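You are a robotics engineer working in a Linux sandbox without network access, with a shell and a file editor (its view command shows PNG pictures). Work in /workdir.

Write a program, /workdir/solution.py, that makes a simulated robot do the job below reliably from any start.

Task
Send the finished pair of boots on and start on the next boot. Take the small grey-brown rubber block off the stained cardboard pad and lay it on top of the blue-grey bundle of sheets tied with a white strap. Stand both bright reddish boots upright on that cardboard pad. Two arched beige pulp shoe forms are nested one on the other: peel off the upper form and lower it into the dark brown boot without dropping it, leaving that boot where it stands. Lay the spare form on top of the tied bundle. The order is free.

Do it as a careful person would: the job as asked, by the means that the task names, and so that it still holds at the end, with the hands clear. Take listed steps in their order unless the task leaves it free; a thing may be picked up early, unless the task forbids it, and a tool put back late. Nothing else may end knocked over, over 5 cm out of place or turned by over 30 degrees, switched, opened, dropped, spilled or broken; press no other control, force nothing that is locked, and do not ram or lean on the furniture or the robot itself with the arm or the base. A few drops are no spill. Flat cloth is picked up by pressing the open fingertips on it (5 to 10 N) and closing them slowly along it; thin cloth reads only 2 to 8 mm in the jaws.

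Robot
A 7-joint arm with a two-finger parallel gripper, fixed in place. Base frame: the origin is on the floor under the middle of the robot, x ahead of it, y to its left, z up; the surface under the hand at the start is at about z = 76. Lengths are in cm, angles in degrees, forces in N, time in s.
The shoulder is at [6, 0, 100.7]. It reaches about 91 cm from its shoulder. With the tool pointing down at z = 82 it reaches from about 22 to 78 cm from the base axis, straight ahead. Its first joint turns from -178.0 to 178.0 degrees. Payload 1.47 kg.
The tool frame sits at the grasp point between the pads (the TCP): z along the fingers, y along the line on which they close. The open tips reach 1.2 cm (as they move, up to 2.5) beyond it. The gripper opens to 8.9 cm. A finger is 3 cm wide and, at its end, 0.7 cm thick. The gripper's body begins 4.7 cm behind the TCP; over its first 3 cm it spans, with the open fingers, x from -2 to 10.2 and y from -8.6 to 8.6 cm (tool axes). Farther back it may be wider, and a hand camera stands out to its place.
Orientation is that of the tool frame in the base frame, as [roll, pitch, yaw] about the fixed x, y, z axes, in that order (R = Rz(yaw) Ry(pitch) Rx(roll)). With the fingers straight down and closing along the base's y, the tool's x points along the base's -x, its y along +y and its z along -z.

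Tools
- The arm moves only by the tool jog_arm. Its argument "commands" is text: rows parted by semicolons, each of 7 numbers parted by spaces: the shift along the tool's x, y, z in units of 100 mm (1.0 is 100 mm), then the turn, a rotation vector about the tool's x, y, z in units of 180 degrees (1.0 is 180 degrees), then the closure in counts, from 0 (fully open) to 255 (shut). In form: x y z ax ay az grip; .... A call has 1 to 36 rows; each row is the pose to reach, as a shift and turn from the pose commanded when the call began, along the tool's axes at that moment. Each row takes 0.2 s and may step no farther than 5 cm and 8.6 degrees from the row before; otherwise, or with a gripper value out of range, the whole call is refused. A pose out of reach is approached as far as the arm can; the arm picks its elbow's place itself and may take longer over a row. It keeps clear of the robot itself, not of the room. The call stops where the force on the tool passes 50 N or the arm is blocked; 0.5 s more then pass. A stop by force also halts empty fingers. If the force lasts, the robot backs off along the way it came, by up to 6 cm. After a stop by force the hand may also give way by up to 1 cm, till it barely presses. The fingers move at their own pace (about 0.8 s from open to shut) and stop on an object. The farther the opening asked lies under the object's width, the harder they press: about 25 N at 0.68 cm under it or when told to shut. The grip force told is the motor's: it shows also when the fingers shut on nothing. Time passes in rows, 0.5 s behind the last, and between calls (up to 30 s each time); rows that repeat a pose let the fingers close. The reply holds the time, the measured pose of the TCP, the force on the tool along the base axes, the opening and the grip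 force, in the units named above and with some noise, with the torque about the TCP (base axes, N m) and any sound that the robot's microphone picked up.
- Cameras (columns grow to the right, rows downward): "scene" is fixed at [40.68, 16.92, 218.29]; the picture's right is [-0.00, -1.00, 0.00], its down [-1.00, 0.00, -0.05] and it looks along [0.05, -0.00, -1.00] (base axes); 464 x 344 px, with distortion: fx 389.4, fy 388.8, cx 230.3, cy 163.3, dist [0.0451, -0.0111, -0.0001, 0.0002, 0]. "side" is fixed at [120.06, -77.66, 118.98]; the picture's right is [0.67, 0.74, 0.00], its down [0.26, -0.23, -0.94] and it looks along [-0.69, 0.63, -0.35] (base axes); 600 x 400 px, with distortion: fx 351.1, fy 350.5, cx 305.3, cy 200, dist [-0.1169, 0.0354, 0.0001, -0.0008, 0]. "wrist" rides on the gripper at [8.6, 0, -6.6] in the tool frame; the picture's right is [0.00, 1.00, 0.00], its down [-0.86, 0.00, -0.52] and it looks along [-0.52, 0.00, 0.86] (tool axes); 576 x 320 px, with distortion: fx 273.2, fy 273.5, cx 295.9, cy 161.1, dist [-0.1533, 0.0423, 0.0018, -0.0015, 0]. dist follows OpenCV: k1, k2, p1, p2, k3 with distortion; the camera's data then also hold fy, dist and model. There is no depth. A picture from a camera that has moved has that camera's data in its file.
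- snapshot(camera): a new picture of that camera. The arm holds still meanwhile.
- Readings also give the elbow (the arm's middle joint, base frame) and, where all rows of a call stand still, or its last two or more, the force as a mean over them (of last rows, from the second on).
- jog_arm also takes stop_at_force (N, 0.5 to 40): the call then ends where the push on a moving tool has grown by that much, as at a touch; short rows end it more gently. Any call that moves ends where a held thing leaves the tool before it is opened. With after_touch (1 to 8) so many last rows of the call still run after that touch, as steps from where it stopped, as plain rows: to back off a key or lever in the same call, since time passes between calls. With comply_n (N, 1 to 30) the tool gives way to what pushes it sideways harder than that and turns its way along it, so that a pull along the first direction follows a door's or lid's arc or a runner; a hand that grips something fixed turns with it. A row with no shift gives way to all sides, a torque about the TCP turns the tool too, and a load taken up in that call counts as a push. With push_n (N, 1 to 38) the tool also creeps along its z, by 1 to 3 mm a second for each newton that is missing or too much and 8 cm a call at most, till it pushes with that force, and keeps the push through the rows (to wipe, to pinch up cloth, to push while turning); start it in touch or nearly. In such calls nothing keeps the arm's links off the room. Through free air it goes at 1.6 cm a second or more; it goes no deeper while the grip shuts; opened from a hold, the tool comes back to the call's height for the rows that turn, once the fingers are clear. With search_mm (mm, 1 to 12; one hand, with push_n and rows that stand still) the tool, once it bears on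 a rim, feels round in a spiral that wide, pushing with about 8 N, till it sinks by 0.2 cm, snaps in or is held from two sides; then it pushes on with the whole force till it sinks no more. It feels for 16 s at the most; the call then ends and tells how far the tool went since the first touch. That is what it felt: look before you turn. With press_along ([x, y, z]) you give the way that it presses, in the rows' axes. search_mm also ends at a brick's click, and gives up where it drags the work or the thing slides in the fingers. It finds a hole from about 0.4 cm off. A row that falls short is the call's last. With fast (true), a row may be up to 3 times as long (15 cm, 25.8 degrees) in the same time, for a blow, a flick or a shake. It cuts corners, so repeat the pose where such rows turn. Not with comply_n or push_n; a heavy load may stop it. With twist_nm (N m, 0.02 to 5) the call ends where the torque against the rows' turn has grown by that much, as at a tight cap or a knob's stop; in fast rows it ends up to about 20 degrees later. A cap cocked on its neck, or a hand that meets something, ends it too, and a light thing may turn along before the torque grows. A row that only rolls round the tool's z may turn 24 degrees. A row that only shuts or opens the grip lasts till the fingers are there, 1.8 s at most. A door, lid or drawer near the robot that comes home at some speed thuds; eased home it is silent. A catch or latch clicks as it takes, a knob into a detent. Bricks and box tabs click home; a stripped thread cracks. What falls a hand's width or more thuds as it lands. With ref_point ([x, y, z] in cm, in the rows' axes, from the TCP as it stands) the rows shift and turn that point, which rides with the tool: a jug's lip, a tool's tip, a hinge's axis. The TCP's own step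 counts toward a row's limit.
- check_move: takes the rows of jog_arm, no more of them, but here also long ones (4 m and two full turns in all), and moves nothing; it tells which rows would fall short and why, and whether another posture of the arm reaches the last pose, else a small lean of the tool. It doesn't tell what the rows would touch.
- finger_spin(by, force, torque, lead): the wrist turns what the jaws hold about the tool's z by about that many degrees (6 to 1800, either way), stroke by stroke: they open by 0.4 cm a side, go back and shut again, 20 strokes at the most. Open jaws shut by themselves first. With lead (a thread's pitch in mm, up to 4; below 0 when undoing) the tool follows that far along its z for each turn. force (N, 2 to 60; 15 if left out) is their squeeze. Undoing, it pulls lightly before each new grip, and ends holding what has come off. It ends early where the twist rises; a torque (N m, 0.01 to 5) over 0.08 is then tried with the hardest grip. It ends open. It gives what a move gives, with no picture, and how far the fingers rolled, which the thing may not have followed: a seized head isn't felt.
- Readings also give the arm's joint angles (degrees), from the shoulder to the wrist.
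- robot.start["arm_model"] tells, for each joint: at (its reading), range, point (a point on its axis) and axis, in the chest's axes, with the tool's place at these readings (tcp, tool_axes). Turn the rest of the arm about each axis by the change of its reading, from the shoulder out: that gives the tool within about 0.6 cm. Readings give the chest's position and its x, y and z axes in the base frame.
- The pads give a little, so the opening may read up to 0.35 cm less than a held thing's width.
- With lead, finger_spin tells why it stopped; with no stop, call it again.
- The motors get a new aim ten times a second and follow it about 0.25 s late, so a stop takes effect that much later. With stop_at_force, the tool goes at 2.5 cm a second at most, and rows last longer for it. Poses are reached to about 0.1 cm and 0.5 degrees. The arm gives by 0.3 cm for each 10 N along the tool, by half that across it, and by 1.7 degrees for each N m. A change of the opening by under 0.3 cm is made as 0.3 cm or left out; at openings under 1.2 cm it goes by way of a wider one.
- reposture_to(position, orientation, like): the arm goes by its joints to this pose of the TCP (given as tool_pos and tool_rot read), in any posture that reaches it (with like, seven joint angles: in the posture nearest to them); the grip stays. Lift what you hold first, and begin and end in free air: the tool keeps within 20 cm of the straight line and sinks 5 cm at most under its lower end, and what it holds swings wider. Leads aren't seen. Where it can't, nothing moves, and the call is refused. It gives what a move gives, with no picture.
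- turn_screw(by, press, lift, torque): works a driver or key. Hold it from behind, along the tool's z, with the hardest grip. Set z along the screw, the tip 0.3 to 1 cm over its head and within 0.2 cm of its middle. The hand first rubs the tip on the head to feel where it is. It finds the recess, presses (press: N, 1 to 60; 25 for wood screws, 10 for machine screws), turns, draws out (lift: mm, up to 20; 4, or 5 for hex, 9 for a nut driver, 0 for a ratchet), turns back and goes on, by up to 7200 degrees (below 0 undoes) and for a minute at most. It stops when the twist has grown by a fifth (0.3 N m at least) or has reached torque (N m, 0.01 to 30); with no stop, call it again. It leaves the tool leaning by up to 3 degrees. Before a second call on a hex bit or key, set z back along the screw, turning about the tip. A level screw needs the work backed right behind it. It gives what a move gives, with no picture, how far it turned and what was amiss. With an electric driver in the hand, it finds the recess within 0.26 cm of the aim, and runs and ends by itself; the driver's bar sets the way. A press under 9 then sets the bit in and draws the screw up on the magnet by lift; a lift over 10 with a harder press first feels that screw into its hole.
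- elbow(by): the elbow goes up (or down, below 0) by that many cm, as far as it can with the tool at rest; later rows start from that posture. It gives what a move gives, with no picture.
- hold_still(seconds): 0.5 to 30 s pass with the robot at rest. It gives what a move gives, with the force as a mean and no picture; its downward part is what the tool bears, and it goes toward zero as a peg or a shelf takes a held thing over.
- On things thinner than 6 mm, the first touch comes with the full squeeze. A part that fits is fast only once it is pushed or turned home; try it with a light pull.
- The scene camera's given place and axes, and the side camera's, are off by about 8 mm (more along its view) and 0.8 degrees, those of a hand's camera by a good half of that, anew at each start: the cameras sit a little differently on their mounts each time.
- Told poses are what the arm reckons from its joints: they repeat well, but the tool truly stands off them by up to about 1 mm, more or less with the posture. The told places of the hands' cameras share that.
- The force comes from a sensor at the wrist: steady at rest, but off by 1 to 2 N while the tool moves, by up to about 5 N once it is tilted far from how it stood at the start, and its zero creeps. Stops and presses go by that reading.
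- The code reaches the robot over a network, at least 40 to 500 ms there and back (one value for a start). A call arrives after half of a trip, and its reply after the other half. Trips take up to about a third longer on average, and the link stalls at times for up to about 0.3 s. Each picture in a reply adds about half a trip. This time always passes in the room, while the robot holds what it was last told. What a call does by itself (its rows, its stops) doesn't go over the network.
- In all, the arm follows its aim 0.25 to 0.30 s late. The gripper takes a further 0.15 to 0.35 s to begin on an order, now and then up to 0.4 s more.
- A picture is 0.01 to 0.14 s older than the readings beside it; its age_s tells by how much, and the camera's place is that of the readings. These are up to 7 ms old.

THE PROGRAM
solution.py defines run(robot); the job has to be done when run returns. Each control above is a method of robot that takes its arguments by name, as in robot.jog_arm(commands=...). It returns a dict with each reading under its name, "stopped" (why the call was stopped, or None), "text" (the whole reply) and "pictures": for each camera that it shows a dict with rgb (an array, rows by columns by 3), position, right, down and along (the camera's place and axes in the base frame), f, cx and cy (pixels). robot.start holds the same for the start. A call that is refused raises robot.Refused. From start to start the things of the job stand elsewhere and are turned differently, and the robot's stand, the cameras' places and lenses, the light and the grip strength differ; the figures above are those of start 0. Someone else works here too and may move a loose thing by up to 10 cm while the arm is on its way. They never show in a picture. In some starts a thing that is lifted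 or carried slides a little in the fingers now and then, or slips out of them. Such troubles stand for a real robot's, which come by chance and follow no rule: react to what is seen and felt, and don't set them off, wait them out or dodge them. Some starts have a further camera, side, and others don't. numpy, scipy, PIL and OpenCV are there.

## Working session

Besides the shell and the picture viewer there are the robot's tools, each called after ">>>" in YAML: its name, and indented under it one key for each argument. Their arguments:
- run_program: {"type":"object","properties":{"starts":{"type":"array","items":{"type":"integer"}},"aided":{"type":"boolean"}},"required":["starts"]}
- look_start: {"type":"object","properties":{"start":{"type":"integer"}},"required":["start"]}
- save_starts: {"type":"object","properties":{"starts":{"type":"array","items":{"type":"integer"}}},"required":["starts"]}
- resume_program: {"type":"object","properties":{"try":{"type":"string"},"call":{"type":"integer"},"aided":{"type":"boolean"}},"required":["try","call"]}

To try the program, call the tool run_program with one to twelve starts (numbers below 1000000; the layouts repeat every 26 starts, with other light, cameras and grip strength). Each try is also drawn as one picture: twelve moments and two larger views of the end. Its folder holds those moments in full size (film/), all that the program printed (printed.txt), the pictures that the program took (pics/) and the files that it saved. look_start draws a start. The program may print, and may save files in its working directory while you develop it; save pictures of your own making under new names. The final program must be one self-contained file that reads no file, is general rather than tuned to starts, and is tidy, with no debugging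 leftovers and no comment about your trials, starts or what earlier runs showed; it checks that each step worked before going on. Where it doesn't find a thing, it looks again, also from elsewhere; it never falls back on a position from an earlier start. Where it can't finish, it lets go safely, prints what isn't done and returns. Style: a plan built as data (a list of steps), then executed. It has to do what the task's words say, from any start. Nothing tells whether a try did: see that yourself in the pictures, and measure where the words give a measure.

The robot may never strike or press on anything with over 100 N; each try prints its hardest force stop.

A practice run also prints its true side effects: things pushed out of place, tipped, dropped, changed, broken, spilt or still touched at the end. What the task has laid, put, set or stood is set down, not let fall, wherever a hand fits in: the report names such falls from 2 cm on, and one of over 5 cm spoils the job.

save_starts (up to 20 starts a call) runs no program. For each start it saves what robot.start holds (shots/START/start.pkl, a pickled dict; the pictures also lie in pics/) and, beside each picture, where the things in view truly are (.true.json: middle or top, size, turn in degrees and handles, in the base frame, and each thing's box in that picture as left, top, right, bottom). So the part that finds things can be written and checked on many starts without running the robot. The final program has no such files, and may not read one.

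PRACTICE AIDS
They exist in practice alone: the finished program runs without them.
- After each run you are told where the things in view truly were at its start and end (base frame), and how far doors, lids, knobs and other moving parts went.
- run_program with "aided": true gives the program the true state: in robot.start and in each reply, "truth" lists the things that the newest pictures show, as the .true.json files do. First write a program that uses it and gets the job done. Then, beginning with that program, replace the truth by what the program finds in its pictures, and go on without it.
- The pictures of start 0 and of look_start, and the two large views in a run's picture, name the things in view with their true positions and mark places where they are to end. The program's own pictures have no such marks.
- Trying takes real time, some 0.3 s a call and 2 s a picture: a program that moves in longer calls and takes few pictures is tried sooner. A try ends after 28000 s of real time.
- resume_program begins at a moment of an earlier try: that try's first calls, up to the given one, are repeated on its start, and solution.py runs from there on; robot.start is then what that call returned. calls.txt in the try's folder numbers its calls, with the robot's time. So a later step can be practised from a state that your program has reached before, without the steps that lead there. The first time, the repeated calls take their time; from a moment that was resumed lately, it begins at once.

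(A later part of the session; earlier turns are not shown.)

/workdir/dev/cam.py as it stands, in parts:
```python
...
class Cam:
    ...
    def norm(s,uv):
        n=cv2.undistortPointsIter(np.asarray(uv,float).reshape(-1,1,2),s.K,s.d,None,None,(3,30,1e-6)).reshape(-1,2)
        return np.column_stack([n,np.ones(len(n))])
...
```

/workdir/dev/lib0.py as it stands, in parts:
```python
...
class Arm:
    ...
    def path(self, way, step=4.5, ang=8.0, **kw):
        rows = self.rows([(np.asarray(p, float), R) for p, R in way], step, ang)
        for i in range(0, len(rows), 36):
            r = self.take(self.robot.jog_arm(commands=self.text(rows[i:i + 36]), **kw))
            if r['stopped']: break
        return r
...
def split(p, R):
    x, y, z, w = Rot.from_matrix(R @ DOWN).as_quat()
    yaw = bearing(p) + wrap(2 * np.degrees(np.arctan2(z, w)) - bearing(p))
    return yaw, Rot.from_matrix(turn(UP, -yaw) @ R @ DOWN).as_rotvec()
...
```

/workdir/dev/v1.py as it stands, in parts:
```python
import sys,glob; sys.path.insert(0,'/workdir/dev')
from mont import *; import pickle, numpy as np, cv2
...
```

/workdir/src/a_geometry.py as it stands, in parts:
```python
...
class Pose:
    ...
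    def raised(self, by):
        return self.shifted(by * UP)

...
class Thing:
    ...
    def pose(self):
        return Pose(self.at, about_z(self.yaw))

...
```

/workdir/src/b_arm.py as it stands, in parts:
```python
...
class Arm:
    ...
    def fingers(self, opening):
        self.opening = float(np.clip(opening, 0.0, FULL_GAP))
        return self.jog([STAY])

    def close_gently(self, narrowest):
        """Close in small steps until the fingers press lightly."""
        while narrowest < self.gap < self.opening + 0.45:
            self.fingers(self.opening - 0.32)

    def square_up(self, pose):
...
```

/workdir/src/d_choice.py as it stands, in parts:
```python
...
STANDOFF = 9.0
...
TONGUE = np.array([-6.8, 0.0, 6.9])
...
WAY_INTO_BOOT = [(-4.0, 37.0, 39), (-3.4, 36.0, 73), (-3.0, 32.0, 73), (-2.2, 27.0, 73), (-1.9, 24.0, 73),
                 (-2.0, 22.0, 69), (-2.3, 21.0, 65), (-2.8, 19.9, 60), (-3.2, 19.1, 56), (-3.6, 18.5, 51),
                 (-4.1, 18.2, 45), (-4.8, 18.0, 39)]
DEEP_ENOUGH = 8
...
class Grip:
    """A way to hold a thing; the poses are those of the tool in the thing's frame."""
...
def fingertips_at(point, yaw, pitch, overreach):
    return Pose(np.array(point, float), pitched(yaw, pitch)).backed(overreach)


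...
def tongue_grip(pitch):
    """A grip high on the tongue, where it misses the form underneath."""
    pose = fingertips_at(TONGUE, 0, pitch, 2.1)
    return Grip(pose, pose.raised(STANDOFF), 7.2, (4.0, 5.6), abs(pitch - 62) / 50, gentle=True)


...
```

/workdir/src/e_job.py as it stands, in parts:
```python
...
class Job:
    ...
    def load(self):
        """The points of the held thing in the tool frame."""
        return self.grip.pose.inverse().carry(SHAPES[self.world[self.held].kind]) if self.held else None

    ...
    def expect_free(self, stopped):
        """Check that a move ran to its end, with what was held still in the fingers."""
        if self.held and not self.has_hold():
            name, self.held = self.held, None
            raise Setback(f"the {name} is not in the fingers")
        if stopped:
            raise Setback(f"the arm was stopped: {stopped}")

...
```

```bash
cd /workdir && cat src/e_job.py dev/c_aided.py dev/aided.sh dev/z_rec.py
```

```text
# ---------------------------------------------------------------- handling

SURVEY_BEARINGS = (-88, -44, 0, 44, 88)


class Job:
    """The arm, what is known of the things, and the moves that all steps share."""

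    def __init__(self, robot):
        self.arm = Arm(robot)
        self.eyes = Eyes(robot)
        self.world = {}
        self.held = None
        self.grip = None

    def obstacles(self):
        return Obstacles(apart_from(self.world, self.held))

    def load(self):
        """The points of the held thing in the tool frame."""
        return self.grip.pose.inverse().carry(SHAPES[self.world[self.held].kind]) if self.held else None

    def travel(self, pose):
        self.expect_free(self.arm.ease_wrist())
        way = route(self.arm.pose, pose, self.obstacles(), self.arm.gap, self.load(), 4.5 if self.held else 6.0)
        self.expect_free(self.arm.cruise(way))

    def expect_free(self, stopped):
        """Check that a move ran to its end, with what was held still in the fingers."""
        if self.held and not self.has_hold():
            name, self.held = self.held, None
            raise Setback(f"the {name} is not in the fingers")
        if stopped:
            raise Setback(f"the arm was stopped: {stopped}")

    def has_hold(self):
        narrowest, widest = self.grip.holding_gaps
        if self.grip.gentle:
            self.arm.close_gently(narrowest)
        return narrowest < self.arm.gap < widest and self.arm.squeeze > 2.5

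    def survey(self):
        views = []
        for yaw in sorted(SURVEY_BEARINGS, reverse=bool(bearing(self.arm.pose.at) > 0)):
            self.travel(Pose(SHOULDER + 36 * heading(yaw) + 32 * UP, pitched(yaw, 53)))
            views.append(self.eyes.view(self.arm, "survey"))
        self.world = find_things(views, self.world)

    def look_at(self, name, distance):
        """Look down on a thing, past what is held, and note where it is."""
        thing, obstacles = self.world[name], self.obstacles()
        target = thing.pose.carry([SHAFT_X, 0, RIM_Z]) if thing.kind == "boot" else thing.at
        yaw = bearing(target) + (np.clip(wrap(thing.yaw - bearing(target), 180), -60, 60) if self.held else 0)
        poses = []
        for extra, pitch, aside in product((0, 6, 12), (62, 54, 72, 46, 82, 38, 92), (0.53, -0.53) if self.held else (0,)):
            axes = pitched(yaw, pitch)
            poses.append(Pose(target - axes @ CAMERA.carry((distance + extra) * np.array([aside, -0.15, 1])), axes))
        self.travel(max(poses, key=lambda pose: min(obstacles.room(pose, self.arm.gap, self.load()),
                                                    obstacles.room(pose.backed(2), self.arm.gap), 4)))
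        self.refresh(name)

    def refresh(self, name):
        view = self.eyes.view(self.arm, name)
        found = find_again(view, name, self.world, self.held)
        if found is None:
            raise Setback(f"the {name} is not where it was")
        self.world[name] = found

    def pick(self, name, choose):
        """Take hold of a thing; choose() gives the grip and the place, anew whenever it has moved."""
        arm = self.arm
        grip, place = choose()
        for _ in range(3):
            self.travel(self.world[name].pose @ grip.standoff)
            self.refresh(name)
            grip, place = choose()
            if len(between(arm.pose, self.world[name].pose @ grip.standoff, 2.5, 12.0)) == 1:
                break
        else:
            self.travel(self.world[name].pose @ grip.standoff)
        standoff, pose = self.world[name].pose @ grip.standoff, self.world[name].pose @ grip.pose
        arm.fingers(grip.opening)
        self.expect_free(arm.line(blend(standoff, pose)(0.35)))
        self.expect_free(arm.line(pose, 0.5, stop_at_force=8))
        arm.fingers(grip.holding_gaps[1] if grip.gentle else 0)
        self.held, self.grip = name, grip
        self.expect_free(None)
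        self.expect_free(arm.line(pose.raised(HOVER), 0.6))
        return place

    def set_down(self, place):
        arm, pose = self.arm, place.pose @ self.grip.pose
        self.travel(pose.raised(HOVER))
        self.eyes.view(arm, "hover " + self.held)
        arm.follow(between(arm.pose, pose.raised(0.8), 0.5) + between(pose.raised(0.8), pose.raised(-0.4), 0.12),
                   stop_at_force=7 if place.kind == "boot" else 3)
        self.expect_free(None)
        self.let_go(place, arm.pose @ self.grip.pose.inverse() @ self.grip.standoff)

    def let_go(self, place, way_out):
        self.arm.fingers(self.grip.opening)
        self.world[self.held], self.held = place, None
        self.expect_free(self.arm.line(way_out, 1.2))
        self.arm.fingers(FULL_GAP)

    def recover(self):
        """After a setback, put back what is held and get the hand clear."""
        if self.held:
            self.set_down(self.world[self.held])
        else:
            self.arm.fingers(max(self.arm.gap + 1.0, 3.0))
            self.arm.line(self.arm.pose.raised(STANDOFF), stop_at_force=10)
            self.arm.fingers(FULL_GAP)


def put_on(job, step):
    if step.target == "pad":
        job.look_at("pad", 44)
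    place = job.pick(step.thing, lambda: choose_move(job.world, step.thing, step.target, step.grips))
    job.set_down(place)
    job.refresh(step.thing)


def feel_along(arm, way):
    """Go down the way, yielding to light touches; backs out again unless the form comes deep enough."""
    unloaded = []
    for pose in way[:2]:
        arm.follow(between(arm.pose, pose) + [pose] * 3)
        unloaded.append(arm.force)
    pitches = np.array(WAY_INTO_BOOT)[:, 2]
    shares = (pitches - pitches[0]) / (pitches[1] - pitches[0])
    eased, passed = np.zeros(3), way[:2]
    for pose, share in zip(way[2:], shares[2:]):
        for _ in range(5):
            stopped = arm.line(pose.shifted(eased), 0.5, stop_at_force=8)
            push = arm.force - (1 - share) * unloaded[0] - share * unloaded[1]
            if np.linalg.norm(push) > 0.9:
                eased += np.clip(0.1 * push, -0.2, 0.2)
            if not stopped and np.linalg.norm(push) < 2.5:
                passed.append(arm.pose)
                break
        else:
            break
    if len(passed) > DEEP_ENOUGH:
        return True
    arm.follow(through([arm.pose] + passed[::-1], 0.7, 4.0))
    return False


def put_into(job, step):
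    arm = job.arm
    job.look_at(step.thing, 28)
    job.pick(step.thing, lambda: (choose_tongue_grip(job.world, step.thing, step.target, step.grips), None))
    job.expect_free(arm.line(arm.pose.raised(8), 1.0))
    job.look_at("spare form", 32)
    job.look_at(step.target, 25)
    boot = job.world[step.target]
    way = way_into(boot, job.grip)
    job.travel(way[0])
    job.eyes.view(arm, "way0")
    deep = feel_along(arm, way)
    job.eyes.view(arm, "way end")
    job.expect_free(None if deep else "the form catches in the shaft")
    job.let_go(form_inside(boot), arm.pose.backed(STANDOFF))
    job.refresh(step.target)


def lies_on(world, step):
    return rests_on(world[step.thing], world[step.target])


def sits_in(world, step):
    return np.linalg.norm(world[step.thing].at - world[step.target].at) < 8


# ---------------------------------------------------------------- the plan

@dataclass(frozen=True)
class Step:
    words: str
    thing: str
    target: str
    grips: list
    act: callable
    check: callable


PLAN = [
    Step("lay the rubber block on the bundle", "block", "bundle", BLOCK_GRIPS, put_on, lies_on),
    Step("stand one reddish boot on the pad", "first boot", "pad", SHAFT_GRIPS, put_on, lies_on),
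    Step("stand the other reddish boot on the pad", "second boot", "pad", SHAFT_GRIPS, put_on, lies_on),
    Step("lower the upper form into the dark boot", "upper form", "dark boot", TONGUE_GRIPS, put_into, sits_in),
    Step("lay the spare form on the bundle", "spare form", "bundle", ARCH_GRIPS, put_on, lies_on),
]
ROUNDS, ATTEMPTS = 2, 2


def carry_out(job, step):
    for _ in range(ATTEMPTS):
        if step.check(job.world, step):
            return
        try:
            step.act(job, step)
        except Blocked as reason:
            print(f"Putting off '{step.words}': {reason}.")
            return
        except Setback as reason:
            print(f"Setback in '{step.words}': {reason}.")
            job.recover()
            job.survey()


def run(robot):
    job = Job(robot)
    job.survey()
    for _ in range(ROUNDS):
        for step in PLAN:
            carry_out(job, step)
        job.survey()
        if all(step.check(job.world, step) for step in PLAN):
            print("All done.")
            return

import pickle
SHOTS=[]
def tthing(t):
    c=t.get('centre') or t.get('top'); n=t['name']
    if 'block' in n: return Thing('block',c[0],c[1],c[2]-1.1,t['yaw'])
    if 'pad' in n: return Thing('pad',c[0],c[1],75.9,t['yaw'])
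    if 'bundle' in n: return Thing('bundle',c[0],c[1],81.5,t['yaw'])
    if 'boot' in n:
        o=np.array(c)+heading(t['yaw']+90)*(0.14 if 'left' in n else -0.14)
        return Thing('boot',o[0],o[1],t['foot_top_z'][0],t['yaw'])
    if 'pulp' in n: return Thing('form',c[0],c[1],c[2]-4.9,t['yaw'])
class Eyes:
    def __init__(s,robot): s.robot=robot
    def view(s,arm,tag):
        r=s.robot.snapshot(camera='wrist')
        SHOTS.append(dict(tag=tag,pic=r['pictures']['wrist'],p=arm.pose.at,R=arm.pose.axes,gap=arm.gap,truth=r['truth']))
        return r['truth']
def find_things(views,old):
    T={}; F=[]
    for v in views:
        for t in v: T[t['name']]=t
        f=[t for t in v if 'pulp' in t['name']]
        for t in f:
            if all(np.linalg.norm(np.array(t['centre'])-g['centre'])>0.2 for g in F): F.append(t)
    W={}
    for n,t in T.items():
        k='block' if 'block' in n else 'pad' if 'pad' in n else 'bundle' if 'bundle' in n else 'dark boot' if 'dark' in n else 'first boot' if 'right boot' in n else 'second boot' if 'left boot' in n else None
        if k: W[k]=tthing(t)
    a,b=sorted([W[k] for k in PAIR],key=lambda t:(not rests_on(t,W['pad']),abs(bearing(t.at)-bearing(W['pad'].at)))); W['first boot'],W['second boot']=a,b
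    F.sort(key=lambda t:-t['centre'][2])
    if len(F)<2 or np.linalg.norm(tthing(F[0]).at-tthing(F[1]).at)<2:
        W['upper form']=tthing(F[0]); W['spare form']=replace(W['upper form'],z=76.0)
    else:
        F.sort(key=lambda t:-np.linalg.norm(tthing(t).at-old['spare form'].at)); W['upper form'],W['spare form']=tthing(F[0]),tthing(F[-1])
    return W
def find_again(view,name,world,held):
    o=world[name]
    c=[tthing(t) for t in view if tthing(t) and tthing(t).kind==o.kind and t.get('tilt',0)<20]
    c=[t for t in c if np.linalg.norm(t.at-o.at)<12]
    if not c: return None
    t=min(c,key=lambda t:np.linalg.norm(t.at-o.at))
    if np.linalg.norm(t.at-o.at)>0.7: print('!MOVED',name,(t.at-o.at).round(1),round(wrap(t.yaw-o.yaw)))
    return t
#!/bin/bash
cd /workdir; cat src/a_geometry.py src/b_arm.py dev/c_aided.py src/d_choice.py src/e_job.py dev/z_rec.py > solution.py

class Rec:
    def __init__(s,r): s.r=r; s.start=r.start; s.Refused=r.Refused; s.n=0; s.log=open('log.txt','w')
    def __getattr__(s,k):
        def f(**kw):
            import sys
            r=getattr(s.r,k)(**kw); s.n+=1
            fr=sys._getframe(1); st=[]
            while fr and len(st)<6 and fr.f_code.co_name!='run': st.append(fr.f_code.co_name); fr=fr.f_back
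            st='<'.join(x for x in st if x not in('jog','follow'))
            if 'tool_pos' in r: print(s.n,st,'t',r['time_s'],r['tool_pos'],'F',r['contact_force'],'T',r['wrist_torque'],'gap',r['finger_gap'],r['gripper_force'],'q',np.round(r['joint angles']).astype(int).tolist(),r.get('stopped') or '',r.get('sound') or r.get('sounds') or '',file=s.log)
            else: print(s.n,st,file=s.log)
            if r.get('stopped') and 'set_down' not in st: print('!STOP',s.n,st,r['stopped'])
            if 'truth' in r: print('      ',' | '.join('%s %s y%d t%d'%(t['name'][:11],t['centre'],t['yaw'],t['tilt']) for t in r['truth'] if 'tilt' in t),file=s.log)
            s.log.flush()
            return r
        return f
_run=run
def run(robot):
    try: _run(Rec(robot))
    finally: pickle.dump(SHOTS,open('myshots.pkl','wb'))
```

```bash
cd /workdir && cat dev/peel.py dev/ins.py dev/mk.sh dev/mont.py dev/cam.py; ls runs; tail -30 runs/040*/printed.txt
```

```text
def run(robot):
    a=Arm(robot); last=[robot.start]; on=a.note
    def note(r): last[0]=r; return on(r)
    a.note=note
    r=robot.snapshot(camera='wrist'); last[0]={**last[0],**r}
    def forms(): return sorted([t for t in last[0]['truth'] if 'pulp' in t['name']],key=lambda t:-t['centre'][2])
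    a.fingers(7.2)
    for pitch,x,z,under in TRIALS:
        f=tthing(forms()[0]); p=replace(f,z=76.4).pose@fingertips_at((x,0,z),0,pitch,2.1)
        a.line(p,1)
        a.fingers(5.9 if z<5 else 5.3)
        while a.gap<a.opening+0.12 and a.opening>2: a.fingers(a.opening-.32)
        w=a.gap
        if abs(a.opening-(w-under))>.04:
            if abs(a.opening-(w-under))<.32: a.fingers(w+.3)
            a.fingers(w-under)
        a.line(p.raised(1.6),.4); u,l=forms()
        print((pitch,x,z,under),'w',w,'gap',a.gap,a.squeeze,'upper %.1f t%d lower %.1f t%d'%(u['centre'][2]-81.3,u['tilt'],l['centre'][2]-80.9,l['tilt']),'off %.1f'%tthing(l).pose.inverse().carry(u['centre'])[0],'BOTH' if l['centre'][2]>81.1 else '')
        a.line(p.raised(.05),.4); a.fingers(7.2)
def run(robot):
    a=Arm(robot); last=[robot.start]; on=a.note
    def note(r): last[0]=r; return on(r)
    a.note=note; a.opening=4.96
    def tr(n): return [t for t in last[0]['truth'] if n in t['name']]
    r=robot.snapshot(camera='side'); last[0]={**last[0],**r}
    boot=tthing(tr('dark')[0])
    def st(tag):
        b=tr('dark')[0]; f=max(tr('pulp'),key=lambda t:t['centre'][2]); I=boot.pose.inverse()
        print(tag,'tip',I.carry(a.pose.backed(-2.1).at).round(1),'F',(I.axes@a.force).round(1),'g',a.gap,a.squeeze,'form',I.carry(f['centre']).round(1),f['yaw']-b['yaw'],f['tilt'],np.round(np.array(f['foot_top_z'])-76,1),'boot',I.carry(b['centre']).round(1)[:2],b['yaw'],b['tilt'],'STOP' if last[0]['stopped'] else '',last[0].get('sound') or '')
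    g=TONGUE_GRIPS[0]
    def P(x,z,th,y=0,yaw=0): return boot.pose@Pose(np.array([SHAFT_X,y,0]),about_z(yaw))@Pose(np.array([x-SHAFT_X,0,z]),about_y(th))@Pose(-TONGUE,np.eye(3))@g.pose
    def C(x,z,th,y=0,yaw=0):
        t=np.array([x,0,z])+about_y(th)@[-6.8,0,2.0]; return P(t[0],t[2],th,y,yaw)
    def Q(x,z,p=90): return boot.pose@fingertips_at((x,0,z),0,p,2.5)
#!/bin/bash
cd /workdir; cat src/a_geometry.py src/b_arm.py dev/c_aided.py src/d_choice.py src/e_job.py dev/ins.py - > solution.py
import sys,glob
from PIL import Image, ImageDraw
def mont(files,out,n=3,scale=1.0):
    ims=[Image.open(f) if isinstance(f,str) else Image.fromarray(f) for f in files]
    w=int(max(i.width for i in ims)*scale);h=int(max(i.height for i in ims)*scale)
    im=Image.new('RGB',(w*n,h*((len(ims)+n-1)//n)))
    for j,i in enumerate(ims):
        i=i.convert('RGB').resize((int(i.width*scale),int(i.height*scale)),Image.LANCZOS)
        if isinstance(files[j],str): ImageDraw.Draw(i).text((3,3),files[j].split('/')[-1],fill=(255,255,0))
        im.paste(i,((j%n)*w,(j//n)*h))
    im.save(out)
if __name__=='__main__':
    mont(sys.argv[4:],sys.argv[1],int(sys.argv[2]),float(sys.argv[3]))
import numpy as np, cv2, pickle
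from scipy.spatial.transform import Rotation as Rot
class Cam:
    def __init__(s,pic,corr=None):
        s.rgb=pic['rgb']; s.o=np.array(pic['position'],float)
        s.C=Rot.from_matrix(np.column_stack([pic['right'],pic['down'],pic['along']])).as_matrix()
        if corr is not None:
            s.o=s.o+s.C@corr[:3]; s.C=s.C@Rot.from_rotvec(np.radians(corr[3:6])).as_matrix()
        s.K=np.array([[pic['f'],0,pic['cx']],[0,pic.get('fy',pic['f']),pic['cy']],[0,0,1]]); s.d=np.array(pic.get('dist',np.zeros(5)),float)
    def proj(s,P):
        c=(np.atleast_2d(P)-s.o)@s.C; z=np.maximum(c[:,2],1e-3); x=c[:,0]/z; y=c[:,1]/z
        k1,k2,p1,p2,k3=s.d; r=x*x+y*y; g=1+k1*r+k2*r*r
        return np.column_stack([s.K[0,0]*(x*g+2*p1*x*y+p2*(r+2*x*x))+s.K[0,2], s.K[1,1]*(y*g+p1*(r+2*y*y)+2*p2*x*y)+s.K[1,2]])
    def norm(s,uv):
        n=cv2.undistortPointsIter(np.asarray(uv,float).reshape(-1,1,2),s.K,s.d,None,None,(3,30,1e-6)).reshape(-1,2)
        return np.column_stack([n,np.ones(len(n))])
    def rays(s,uv):
        d=s.norm(uv)@s.C.T; return d/np.linalg.norm(d,axis=1)[:,None]
    def plane(s,uv,z):
        d=s.rays(uv); return s.o+d*((z-s.o[2])/d[:,2])[:,None]
003_start3
004_start3
005_start0
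006_start3
007_start3
008_start0
009_start3
010_start2
011_start3
012_start3
013_start3
014_start3
015_start3
016_start0
016_start1
016_start2
016_start3
016_start4
016_start5
016_start6
016_start7
017_start0
018_start12
019_start12
020_start0
020_start6
021_start0
022_start0
022_start6
023_start0
024_start0
025_start0
026_start0
027_start0
028_start0
029_start0
030_start0
031_start0
032_start0
033_start0
034_start0
035_start0
036_start0
037_start17
037_start6
038_start1
038_start2
038_start3
038_start4
038_start5
038_start6
039_start3
040_start3
(52, -5.9, 6.9, 0.55) w 5.41 gap 5.41 13.9 upper 1.5 t4 lower 1.4 t3 off 0.1 BOTH
(52, -5.5, 6.9, 0.55) w 5.41 gap 5.41 16.1 upper 1.5 t3 lower 0.0 t3 off 0.1 
(52, -5.9, 7.2, 0.55) w 5.31 gap 5.31 16.2 upper 1.4 t3 lower 0.0 t3 off 0.1 
(52, -5.9, 6.6, 0.55) w 5.52 gap 5.52 14.7 upper 1.6 t4 lower 1.6 t4 off 0.2 BOTH
(52, -5.5, 6.6, 0.55) w 5.57 gap 5.57 13.9 upper 1.5 t3 lower 0.0 t3 off 0.2 
(52, -6.2, 7.2, 0.55) w 5.28 gap 5.28 16.3 upper 1.6 t4 lower 1.3 t1 off 0.3 BOTH
(52, -6.2, 6.9, 0.55) w 5.36 gap 5.36 16.1 upper 1.5 t4 lower 1.6 t4 off 0.3 BOTH
(52, -6.2, 6.6, 0.55) w 5.44 gap 5.36 13.5 upper 1.5 t4 lower 1.5 t3 off 0.2 BOTH
(52, -5.5, 7.2, 0.55) w 5.25 gap 5.25 13.2 upper 1.6 t4 lower 0.0 t3 off 0.3 
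(62, -5.9, 6.9, 0.55) w 5.36 gap 5.36 13.5 upper 1.4 t3 lower 0.0 t3 off 0.7 
(62, -5.5, 6.9, 0.55) w 5.25 gap 5.15 13.8 upper 1.4 t3 lower 0.0 t3 off 0.6 
(62, -5.9, 7.2, 0.55) w 5.28 gap 5.25 13.9 upper 1.4 t4 lower 0.0 t3 off 0.4 
(62, -5.9, 6.6, 0.55) w 5.41 gap 5.41 13.9 upper 1.5 t4 lower 0.0 t3 off 0.7 
(62, -5.5, 6.6, 0.55) w 5.44 gap 5.44 14.7 upper 1.4 t4 lower 0.0 t3 off 0.8 
(62, -6.2, 7.2, 0.55) w 5.15 gap 5.09 13.3 upper 1.4 t4 lower 0.0 t3 off 0.7 
(62, -6.2, 6.9, 0.55) w 5.25 gap 5.12 11.8 upper 1.3 t4 lower 0.0 t3 off 0.9 
(62, -6.2, 6.6, 0.55) w 5.36 gap 5.31 14.0 upper 1.3 t4 lower 1.4 t3 off 0.8 BOTH
(62, -5.5, 7.2, 0.55) w 1.68 gap 1.09 0.1 upper -0.2 t5 lower 0.0 t4 off 0.9 
(42, -5.9, 6.9, 0.55) w 5.44 gap 5.44 14.8 upper 1.3 t4 lower 0.0 t3 off 1.1 
(42, -5.5, 6.6, 0.55) w 5.52 gap 5.52 15.3 upper 1.6 t5 lower 0.0 t3 off 1.2 
(72, -5.9, 6.9, 0.55) w 5.2 gap 5.12 12.8 upper 1.4 t5 lower 0.0 t3 off 1.1 
```

View /workdir/start0/pics/000_scene.png

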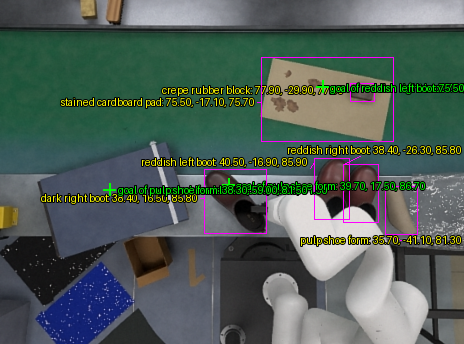

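View /workdir/start0/pics/000_side.png

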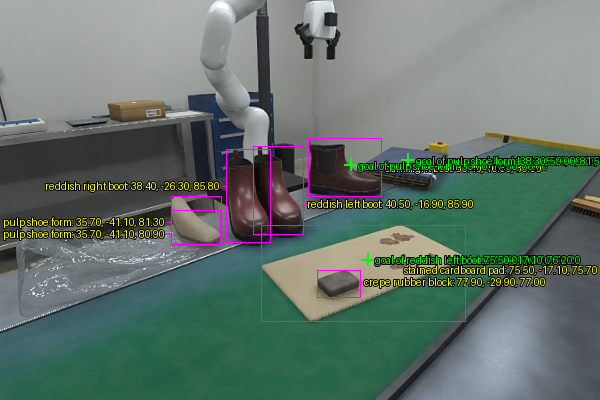

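```bash
cd /workdir && python - <<'E'
import re
def sub(f,a,b):
    s=open(f).read(); assert s.count(a)==1,(f,a,s.count(a)); open(f,'w').write(s.replace(a,b))
sub('src/b_arm.py','''    def close_gently(self, narrowest):
        """Close in small steps until the fingers press lightly."""
        while narrowest < self.gap < self.opening + 0.45:
            self.fingers(self.opening - 0.32)
''','''    def close_gently(self, narrowest, bite=0.45):
        """Close in small steps until the fingers are held back by at least the bite."""
        while narrowest < self.gap < self.opening + bite:
            self.fingers(self.opening - 0.32)

    def pinch_lightly(self, narrowest, widest):
        """Feel the width of what lies between the fingers, then just hold it."""
        self.fingers(widest)
        self.close_gently(narrowest, 0.12)
        width = self.gap
        self.fingers(width + 0.3)
        self.fingers(width - 0.27)
''')
sub('src/d_choice.py','''(-3.2, 19.1, 56), (-3.6, 18.5, 51),
                 (-4.1, 18.2, 45), (-4.8, 18.0, 39)]''','''(-3.2, 19.1, 56), (-3.6, 18.75, 51),
                 (-4.1, 18.65, 46), (-4.7, 18.6, 41)]''')
sub('src/d_choice.py','''    pose = fingertips_at(TONGUE, 0, pitch, 2.1)
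    return Grip(pose, pose.raised(STANDOFF), 7.2, (4.0, 5.6),''','''    pose = fingertips_at((-5.6, 0.0, 6.65), 0, pitch, 2.1)
    return Grip(pose, pose.raised(STANDOFF), 7.4, (4.0, 5.9),''')
sub('src/e_job.py','''        arm.fingers(grip.holding_gaps[1] if grip.gentle else 0)
        self.held, self.grip = name, grip
        self.expect_free(None)
''','''        if grip.gentle:
            arm.pinch_lightly(*grip.holding_gaps)
        else:
            arm.fingers(0)
        self.held, self.grip = name, grip
''')
E
cat > dev/sub.py <<'E'
def sub(f,a,b):
    s=open(f).read(); assert s.count(a)==1,(f,a,s.count(a)); open(f,'w').write(s.replace(a,b))
E
dev/aided.sh; python -c "import solution"
```

```text
(no output)
```

>>> run_program:
  starts: [29,33,60,87,114,141]
  aided: true

```text
start 29: the program ran to its end; ended at 248 s after 153 calls; force stops 0; side effects: none; picture: runs/041_start29/film.png
truly, at the start (base frame, cm): crepe rubber block middle [70.0, 7.0, 77.0], turned -90.0 degrees; tied sheet bundle top [46.3, 60.5, 81.5], turned 86.0 degrees; reddish right boot middle [48.4, -11.3, 85.8], turned -23.0 degrees; stained cardboard pad middle [75.0, -5.0, 75.7], turned -90.0 degrees; reddish left boot middle [50.5, -1.9, 85.9], turned -16.0 degrees; pulp shoe form middle [45.7, -26.1, 81.3], turned 10.0 degrees; dark right boot middle [47.9, 16.1, 85.8], turned 10.0 degrees; pulp shoe form middle [45.7, -26.1, 80.9], turned 10.0 degrees
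truly, at the end (base frame, cm): crepe rubber block middle [43.8, 52.8, 82.6], turned 71.0 degrees; tied sheet bundle top [46.3, 60.5, 81.5], turned 86.0 degrees; reddish right boot middle [75.0, -14.2, 85.7], turned 50.0 degrees; stained cardboard pad middle [75.0, -5.0, 75.7], turned -90.0 degrees; reddish left boot middle [74.1, 4.6, 85.7], turned 50.0 degrees; pulp shoe form middle [46.1, 15.9, 86.6], turned 12.0 degrees; dark right boot middle [47.9, 16.1, 85.8], turned 10.0 degrees; pulp shoe form middle [42.7, 66.8, 86.4], turned 41.0 degrees
All done.

start 33: the program ran to its end; ended at 351 s after 163 calls; force stops 0; side effects: none; picture: runs/041_start33/film.png
truly, at the start (base frame, cm): crepe rubber block middle [49.7, -63.6, 77.0], turned -157.0 degrees; tied sheet bundle top [64.0, 4.9, 81.5], turned -2.0 degrees; reddish right boot middle [15.6, -45.8, 85.8], turned -68.0 degrees; stained cardboard pad middle [40.7, -72.9, 75.7], turned -157.0 degrees; reddish left boot middle [23.8, -40.6, 85.9], turned -61.0 degrees; pulp shoe form middle [3.3, -54.3, 81.3], turned -35.0 degrees; dark right boot middle [34.9, -27.4, 85.8], turned -49.0 degrees
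truly, at the end (base frame, cm): crepe rubber block middle [56.2, 3.2, 82.6], turned -92.0 degrees; tied sheet bundle top [64.0, 4.9, 81.5], turned -2.0 degrees; reddish right boot middle [31.7, -76.5, 85.7], turned -20.0 degrees; stained cardboard pad middle [40.7, -72.9, 75.7], turned -157.0 degrees; reddish left boot middle [48.0, -69.7, 85.7], turned -21.0 degrees; pulp shoe form middle [33.7, -25.9, 86.7], turned -47.0 degrees; dark right boot middle [34.9, -27.4, 85.8], turned -49.0 degrees; pulp shoe form middle [72.2, 4.5, 86.4], turned 118.0 degrees
All done.

start 60: the program ran to its end; ended at 268 s after 165 calls; force stops 0; side effects: none; picture: runs/041_start60/film.png
truly, at the start (base frame, cm): crepe rubber block middle [56.4, -59.3, 77.0], turned 51.0 degrees; tied sheet bundle top [66.9, 13.4, 81.5], turned -116.0 degrees; reddish right boot middle [15.6, -38.7, 85.8], turned -68.0 degrees; stained cardboard pad middle [60.2, -46.9, 75.7], turned 51.0 degrees; reddish left boot middle [23.8, -33.5, 85.9], turned -61.0 degrees; pulp shoe form middle [3.3, -47.2, 81.3], turned -35.0 degrees; dark right boot middle [34.6, -18.9, 85.8], turned -35.0 degrees
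truly, at the end (base frame, cm): crepe rubber block middle [65.2, 5.4, 82.6], turned 80.0 degrees; tied sheet bundle top [66.9, 13.4, 81.5], turned -116.0 degrees; reddish right boot middle [54.0, -54.8, 85.7], turned 10.0 degrees; stained cardboard pad middle [60.2, -46.9, 75.7], turned 51.0 degrees; reddish left boot middle [66.4, -39.5, 85.7], turned 11.0 degrees; pulp shoe form middle [33.0, -17.9, 86.8], turned -35.0 degrees; dark right boot middle [34.6, -18.9, 85.8], turned -35.0 degrees; pulp shoe form middle [70.6, 20.8, 86.4], turned -176.0 degrees
All done.

start 87: the program ran to its end; ended at 313 s after 158 calls; force stops 0; side effects: none; picture: runs/041_start87/film.png
truly, at the start (base frame, cm): crepe rubber block middle [57.4, -56.4, 77.0], turned -121.0 degrees; tied sheet bundle top [56.6, 1.8, 81.5], turned -125.0 degrees; reddish right boot middle [12.0, -49.3, 85.8], turned -68.0 degrees; stained cardboard pad middle [55.4, -69.2, 75.7], turned -121.0 degrees; reddish left boot middle [20.2, -44.1, 85.9], turned -61.0 degrees; pulp shoe form middle [-0.2, -57.8, 81.3], turned -35.0 degrees; dark right boot middle [31.1, -29.5, 85.8], turned -35.0 degrees; pulp shoe form middle [-0.3, -57.8, 80.9], turned -35.0 degrees
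truly, at the end (base frame, cm): crepe rubber block middle [53.7, -5.8, 82.6], turned -110.0 degrees; tied sheet bundle top [56.6, 1.8, 81.5], turned -125.0 degrees; reddish right boot middle [52.1, -75.2, 85.7], turned -86.0 degrees; stained cardboard pad middle [55.4, -69.2, 75.7], turned -122.0 degrees; reddish left boot middle [62.3, -58.1, 85.7], turned -68.0 degrees; pulp shoe form middle [29.6, -28.6, 86.7], turned -35.0 degrees; dark right boot middle [31.1, -29.5, 85.8], turned -35.0 degrees; pulp shoe form middle [61.4, 8.5, 86.4], turned 175.0 degrees
All done.

start 114: the program ran to its end; ended at 320 s after 179 calls; force stops 0; side effects: none; picture: runs/041_start114/film.png
truly, at the start (base frame, cm): crepe rubber block middle [44.2, -75.4, 77.0], turned 66.0 degrees; tied sheet bundle top [76.7, 21.6, 81.5], turned 106.0 degrees; reddish right boot middle [22.7, -31.6, 85.8], turned -68.0 degrees; stained cardboard pad middle [44.6, -62.4, 75.7], turned 66.0 degrees; reddish left boot middle [30.8, -26.4, 85.9], turned -61.0 degrees; pulp shoe form middle [10.4, -40.2, 81.3], turned -35.0 degrees; dark right boot middle [46.4, -3.8, 85.8], turned 138.0 degrees; pulp shoe form middle [10.3, -40.1, 80.9], turned -35.0 degrees
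truly, at the end (base frame, cm): crepe rubber block middle [77.2, 13.4, 82.6], turned 90.0 degrees; tied sheet bundle top [76.7, 21.6, 81.5], turned 106.0 degrees; reddish right boot middle [37.2, -67.6, 85.7], turned -104.0 degrees; stained cardboard pad middle [44.6, -62.3, 75.7], turned 66.0 degrees; reddish left boot middle [49.2, -52.0, 85.7], turned -66.0 degrees; pulp shoe form middle [47.9, -5.0, 86.8], turned 138.0 degrees; dark right boot middle [46.4, -3.8, 85.8], turned 138.0 degrees; pulp shoe form middle [74.6, 29.3, 86.4], turned -164.0 degrees
All done.

start 141: the program ran to its end; ended at 277 s after 164 calls; force stops 0; side effects: none; picture: runs/041_start141/film.png
truly, at the start (base frame, cm): crepe rubber block middle [84.7, -28.1, 77.0], turned 95.0 degrees; tied sheet bundle top [36.3, 51.5, 81.5], turned -46.0 degrees; reddish right boot middle [38.4, -26.3, 85.8], turned -23.0 degrees; stained cardboard pad middle [78.7, -16.5, 75.7], turned 95.0 degrees; reddish left boot middle [40.5, -16.9, 85.9], turned -16.0 degrees; pulp shoe form middle [35.7, -41.1, 81.3], turned 10.0 degrees; dark right boot middle [37.4, 7.7, 85.8], turned -92.0 degrees; pulp shoe form middle [35.7, -41.1, 80.9], turned 10.0 degrees
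truly, at the end (base frame, cm): crepe rubber block middle [43.2, 47.2, 82.6], turned 149.0 degrees; tied sheet bundle top [36.3, 51.5, 81.5], turned -46.0 degrees; reddish right boot middle [79.5, -25.5, 85.7], turned -47.0 degrees; stained cardboard pad middle [78.7, -16.5, 75.7], turned 95.0 degrees; reddish left boot middle [77.7, -5.6, 85.7], turned -40.0 degrees; pulp shoe form middle [37.4, 9.6, 86.8], turned -92.0 degrees; dark right boot middle [37.4, 7.7, 85.8], turned -92.0 degrees; pulp shoe form middle [30.8, 57.3, 86.4], turned -106.0 degrees
truly, parts that move: ledge stop button slides from 0 (shut) to 4 (open) mm: -0 at the start, -0 to -0 on the way, -0 at the end
All done.
```

View /workdir/runs/041_start29/film.png

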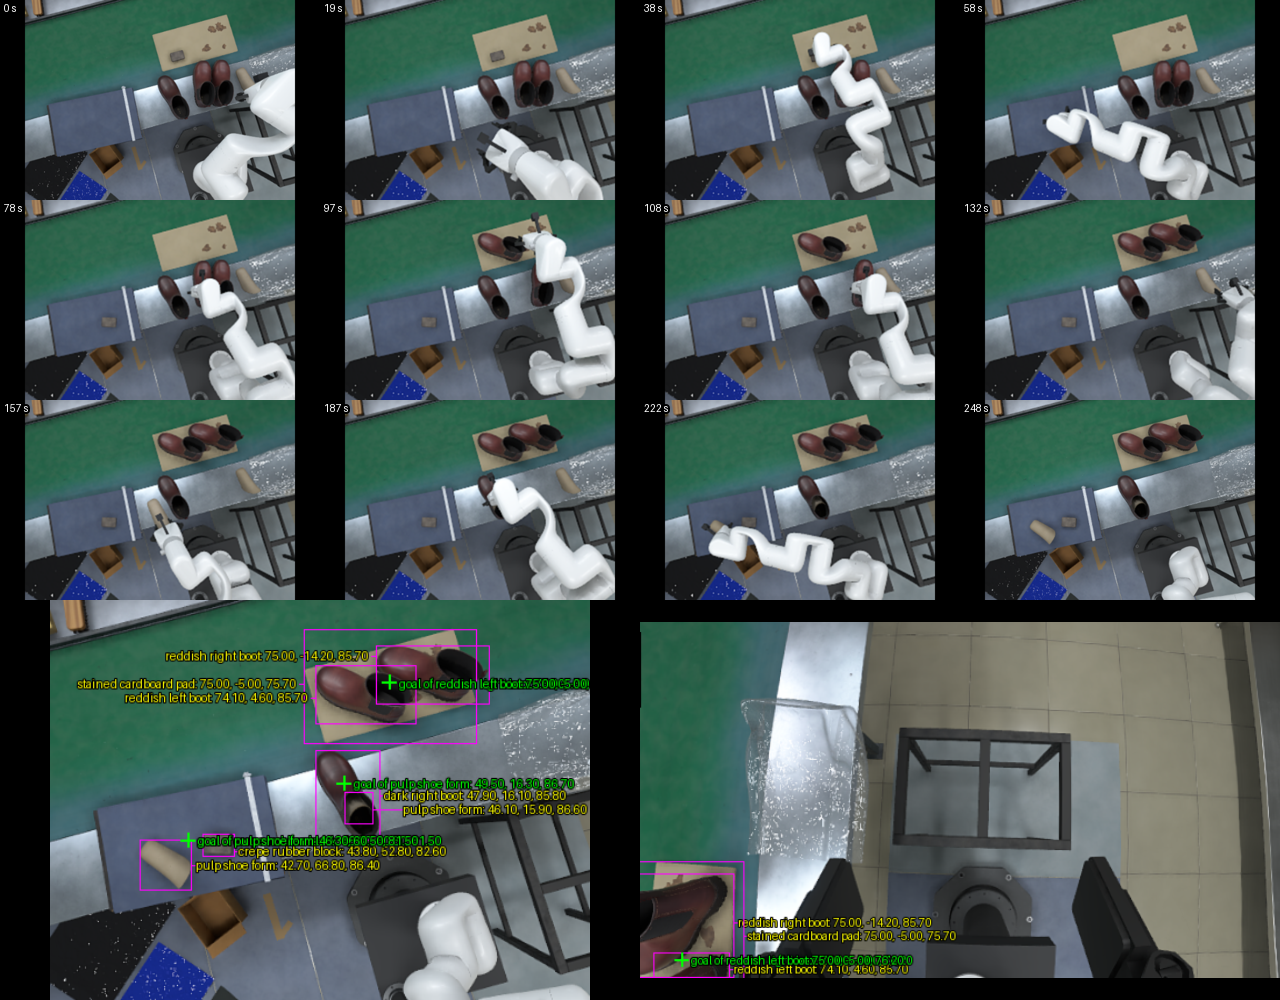

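```bash
cd /workdir && grep -n "way end" -r runs/041_start29/log.txt | head; grep -A1 -E "let_go<put_into|feel_along" runs/041_start29/log.txt | cut -c1-330 | tail -24; python - <<'E'
import pickle
S=pickle.load(open('/workdir/runs/041_start29/myshots.pkl','rb'))
print([s['tag'] for s in S])
for t in S[-3]['truth']: print(t)
E
```

```text
       crepe rubbe [43.8, 52.8, 82.6] y71 t0 | reddish rig [75.0, -14.2, 85.7] y50 t0 | stained car [75.0, -5.0, 75.7] y-90 t0 | reddish lef [74.1, 4.6, 85.7] y50 t0 | pulp shoe f [45.8, 15.7, 95.9] y12 t69 | dark right  [47.9, 16.1, 85.8] y10 t0 | pulp shoe f [45.7, -26.1, 80.9] y11 t3
104 line<feel_along<put_into<carry_out t 174.7 [47.3, 15.88, 100.52] F [0.6, -0.3, 0.6] T [0.06, 0.03, -0.04] gap 5.53 15.6 q [20, 24, -2, 79, 6, 111, 8]  
       crepe rubbe [43.8, 52.8, 82.6] y71 t0 | reddish rig [75.0, -14.2, 85.7] y50 t0 | stained car [75.0, -5.0, 75.7] y-90 t0 | reddish lef [74.1, 4.6, 85.7] y50 t0 | pulp shoe f [46.0, 15.8, 92.9] y12 t69 | dark right  [47.9, 16.1, 85.8] y10 t0 | pulp shoe f [45.7, -26.1, 80.9] y11 t3
105 line<feel_along<put_into<carry_out t 176.0 [47.23, 15.87, 98.61] F [0.6, 0.0, 0.7] T [0.01, 0.02, -0.01] gap 5.53 15.9 q [20, 21, -2, 86, 5, 104, 8]  
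       crepe rubbe [43.8, 52.8, 82.6] y71 t0 | reddish rig [75.0, -14.2, 85.7] y50 t0 | stained car [75.0, -5.0, 75.7] y-90 t0 | reddish lef [74.1, 4.6, 85.7] y50 t0 | pulp shoe f [46.4, 15.9, 90.9] y12 t66 | dark right  [47.9, 16.1, 85.8] y10 t0 | pulp shoe f [45.7, -26.1, 80.9] y11 t3
106 line<feel_along<put_into<carry_out t 177.2 [46.91, 15.74, 97.63] F [0.2, -0.3, 0.7] T [0.04, -0.03, -0.02] gap 5.53 15.2 q [20, 16, -2, 94, 4, 97, 8]  
       crepe rubbe [43.8, 52.8, 82.6] y71 t0 | reddish rig [75.0, -14.2, 85.7] y50 t0 | stained car [75.0, -5.0, 75.7] y-90 t0 | reddish lef [74.1, 4.6, 85.7] y50 t0 | pulp shoe f [46.6, 15.8, 89.9] y11 t62 | dark right  [47.9, 16.1, 85.8] y10 t0 | pulp shoe f [45.7, -26.1, 80.9] y11 t3
107 line<feel_along<put_into<carry_out t 178.4 [46.3, 15.7, 96.75] F [0.6, -0.3, 0.5] T [0.05, 0.05, -0.02] gap 5.53 15.4 q [21, 11, -2, 102, 4, 89, 8]  
       crepe rubbe [43.8, 52.8, 82.6] y71 t0 | reddish rig [75.0, -14.2, 85.7] y50 t0 | stained car [75.0, -5.0, 75.7] y-90 t0 | reddish lef [74.1, 4.6, 85.7] y50 t0 | pulp shoe f [46.7, 15.9, 89.0] y12 t57 | dark right  [47.9, 16.1, 85.8] y10 t0 | pulp shoe f [45.7, -26.1, 80.9] y11 t3
108 line<feel_along<put_into<carry_out t 179.4 [45.88, 15.59, 95.91] F [0.4, -0.2, 0.1] T [0.04, 0.05, 0.0] gap 5.53 15.4 q [21, 7, -2, 108, 3, 82, 9]  
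       crepe rubbe [43.8, 52.8, 82.6] y71 t0 | reddish rig [75.0, -14.2, 85.7] y50 t0 | stained car [75.0, -5.0, 75.7] y-90 t0 | reddish lef [74.1, 4.6, 85.7] y50 t0 | pulp shoe f [46.8, 15.9, 88.2] y11 t52 | dark right  [47.9, 16.1, 85.8] y10 t0 | pulp shoe f [45.7, -26.1, 80.9] y11 t3
109 line<feel_along<put_into<carry_out t 180.5 [45.33, 15.5, 95.72] F [0.5, -0.2, 0.1] T [0.02, 0.07, -0.01] gap 5.53 15.7 q [22, 2, -1, 115, 2, 76, 9]  
       crepe rubbe [43.8, 52.8, 82.6] y71 t0 | reddish rig [75.0, -14.2, 85.7] y50 t0 | stained car [75.0, -5.0, 75.7] y-90 t0 | reddish lef [74.1, 4.6, 85.7] y50 t0 | pulp shoe f [47.0, 15.9, 88.1] y11 t48 | dark right  [47.9, 16.1, 85.8] y10 t0 | pulp shoe f [45.7, -26.1, 80.9] y11 t3
110 line<feel_along<put_into<carry_out t 181.5 [44.88, 15.39, 95.76] F [0.2, -0.4, 0.0] T [0.06, 0.04, -0.01] gap 5.53 14.9 q [22, -3, -1, 121, 2, 70, 10]  
       crepe rubbe [43.8, 52.8, 82.6] y71 t0 | reddish rig [75.0, -14.2, 85.7] y50 t0 | stained car [75.0, -5.0, 75.7] y-90 t0 | reddish lef [74.1, 4.6, 85.7] y50 t0 | pulp shoe f [47.1, 15.9, 88.3] y11 t42 | dark right  [47.9, 16.1, 85.8] y10 t0 | pulp shoe f [45.7, -26.1, 80.9] y11 t3
111 line<feel_along<put_into<carry_out t 183.4 [44.17, 15.29, 95.74] F [0.1, 0.3, 0.0] T [-0.05, 0.03, 0.0] gap 5.53 15.1 q [22, -8, 0, 127, 1, 64, 12]  
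       crepe rubbe [43.8, 52.8, 82.6] y71 t0 | reddish rig [75.0, -14.2, 85.7] y50 t0 | stained car [75.0, -5.0, 75.7] y-90 t0 | reddish lef [74.1, 4.6, 85.7] y50 t0 | pulp shoe f [47.0, 15.9, 88.6] y11 t38 | dark right  [47.9, 16.1, 85.8] y10 t0 | pulp shoe f [45.7, -26.1, 80.9] y11 t3
--
113 fingers<let_go<put_into<carry_out t 184.8 [44.17, 15.29, 95.73] F [0.3, 0.1, 0.2] T [-0.01, 0.04, 0.0] gap 7.4 0.1 q [22, -8, 0, 127, 1, 64, 12]  
       crepe rubbe [43.8, 52.8, 82.6] y71 t0 | reddish rig [75.0, -14.2, 85.7] y50 t0 | stained car [75.0, -5.0, 75.7] y-90 t0 | reddish lef [74.1, 4.6, 85.7] y50 t0 | pulp shoe f [46.1, 15.9, 86.6] y12 t38 | dark right  [47.9, 16.1, 85.8] y10 t0 | pulp shoe f [45.7, -26.1, 80.9] y11 t3
114 line<let_go<put_into<carry_out t 187.0 [44.72, 15.4, 104.71] F [0.5, 0.3, 0.1] T [-0.06, 0.07, 0.0] gap 7.4 0.0 q [22, -10, 0, 114, 1, 79, 12]  
       crepe rubbe [43.8, 52.8, 82.6] y71 t0 | reddish rig [75.0, -14.2, 85.7] y50 t0 | stained car [75.0, -5.0, 75.7] y-90 t0 | reddish lef [74.1, 4.6, 85.7] y50 t0 | pulp shoe f [46.1, 15.9, 86.6] y12 t38 | dark right  [47.9, 16.1, 85.8] y10 t0 | pulp shoe f [45.7, -26.1, 80.9] y11 t3
115 fingers<let_go<put_into<carry_out t 188.2 [44.72, 15.39, 104.71] F [0.3, 0.2, 0.3] T [-0.03, 0.04, 0.0] gap 8.88 0.1 q [22, -10, 0, 114, 1, 79, 12]  
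       crepe rubbe [43.8, 52.8, 82.6] y71 t0 | reddish rig [75.0, -14.2, 85.7] y50 t0 | stained car [75.0, -5.0, 75.7] y-90 t0 | reddish lef [74.1, 4.6, 85.7] y50 t0 | pulp shoe f [46.1, 15.9, 86.6] y12 t38 | dark right  [47.9, 16.1, 85.8] y10 t0 | pulp shoe f [45.7, -26.1, 80.9] y11 t3
['survey', 'survey', 'survey', 'survey', 'survey', 'block', 'hover block', 'block', 'pad', 'first boot', 'hover first boot', 'first boot', 'pad', 'second boot', 'hover second boot', 'second boot', 'upper form', 'upper form', 'spare form', 'dark boot', 'way0', 'way end', 'dark boot', 'spare form', 'hover spare form', 'spare form', 'survey', 'survey', 'survey', 'survey', 'survey']
{'name': 'crepe rubber block', 'centre': [43.8, 52.8, 82.6], 'size': [7.8, 5.2, 2.2], 'yaw': 71.0, 'tilt': 0, 'foot_top_z': [81.5, 83.7]}
{'name': 'tied sheet bundle', 'top': [46.3, 60.5, 81.5], 'size': [40.0, 28.0], 'yaw': 86.0}
{'name': 'reddish right boot', 'centre': [75.0, -14.2, 85.7], 'size': [26.9, 10.3, 19.7], 'yaw': 50.0, 'tilt': 0, 'foot_top_z': [75.9, 95.6]}
{'name': 'stained cardboard pad', 'centre': [75.0, -5.0, 75.7], 'size': [45.0, 22.5, 0.4], 'yaw': -90.0, 'tilt': 0, 'foot_top_z': [75.5, 75.9]}
{'name': 'reddish left boot', 'centre': [74.1, 4.6, 85.7], 'size': [26.9, 10.3, 19.7], 'yaw': 50.0, 'tilt': 0, 'foot_top_z': [75.9, 95.6]}
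{'name': 'pulp shoe form', 'centre': [46.1, 15.9, 86.6], 'size': [15.5, 6.9, 10.0], 'yaw': 12.0, 'tilt': 38, 'foot_top_z': [77.9, 95.3]}
{'name': 'dark right boot', 'centre': [47.9, 16.1, 85.8], 'size': [26.9, 10.3, 19.7], 'yaw': 10.0, 'tilt': 0, 'foot_top_z': [76.0, 95.7]}
{'name': 'pulp shoe form', 'centre': [42.7, 66.8, 86.4], 'size': [15.5, 6.9, 10.0], 'yaw': 41.0, 'tilt': 3, 'foot_top_z': [80.9, 91.8]}
```

```bash
cd /workdir && cat > dev/jumps.py <<'E'
import sys,glob,pickle,re,numpy as np
for f in sorted(sum([glob.glob(a+'/log.txt') for a in sys.argv[1:]],[])):
    last={}; head=''; out=[]; gap=8.8
    for l in open(f):
        if not l.startswith('   '):
            head=l; pg=gap
            m=re.search(r'gap ([\d.]+)',l); gap=float(m.group(1)) if m else gap
            continue
        for it in l.strip().split(' | '):
            m=re.match(r'(.*) (\[.*\]) y(-?\d+) t(\d+)',it)
            if not m: continue
            n=m.group(1); c=np.array(eval(m.group(2)))
            if n.startswith('pulp'):
                if 'P' not in last: last['P']=c
                if abs(c[2]-80.9)<.15: n='lower'
                else: continue
            if n in last and np.linalg.norm(c-last[n])>.5 and ((gap>8.5 and pg>8.5) or n[:4] in('dark','stai')): out.append((head.split(' t ')[0],n,last[n].tolist(),c.tolist()))
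            last[n]=c
    print(f,out[:4])
E
python dev/jumps.py 'runs/03[78]*' 'runs/041*'
python - <<'E'
import sys; sys.path.insert(0,'/workdir/dev')
from sub import sub
sub('/workdir/src/d_choice.py','''(-3.2, 19.1, 56), (-3.6, 18.75, 51),
                 (-4.1, 18.65, 46), (-4.7, 18.6, 41)]''','''(-3.2, 19.1, 56), (-3.6, 18.5, 51),
                 (-4.2, 18.25, 44)]''')
sub('/workdir/src/d_choice.py','(-5.6, 0.0, 6.65)','(-6.0, 0.0, 6.8)')
E
dev/aided.sh
```

```text
runs/037_start17/log.txt []
runs/037_start6/log.txt []
runs/038_start1/log.txt []
runs/038_start2/log.txt []
runs/038_start3/log.txt []
runs/038_start4/log.txt []
runs/038_start5/log.txt []
runs/038_start6/log.txt []
runs/041_start114/log.txt []
runs/041_start141/log.txt []
runs/041_start29/log.txt []
runs/041_start33/log.txt []
runs/041_start60/log.txt []
runs/041_start87/log.txt []
```

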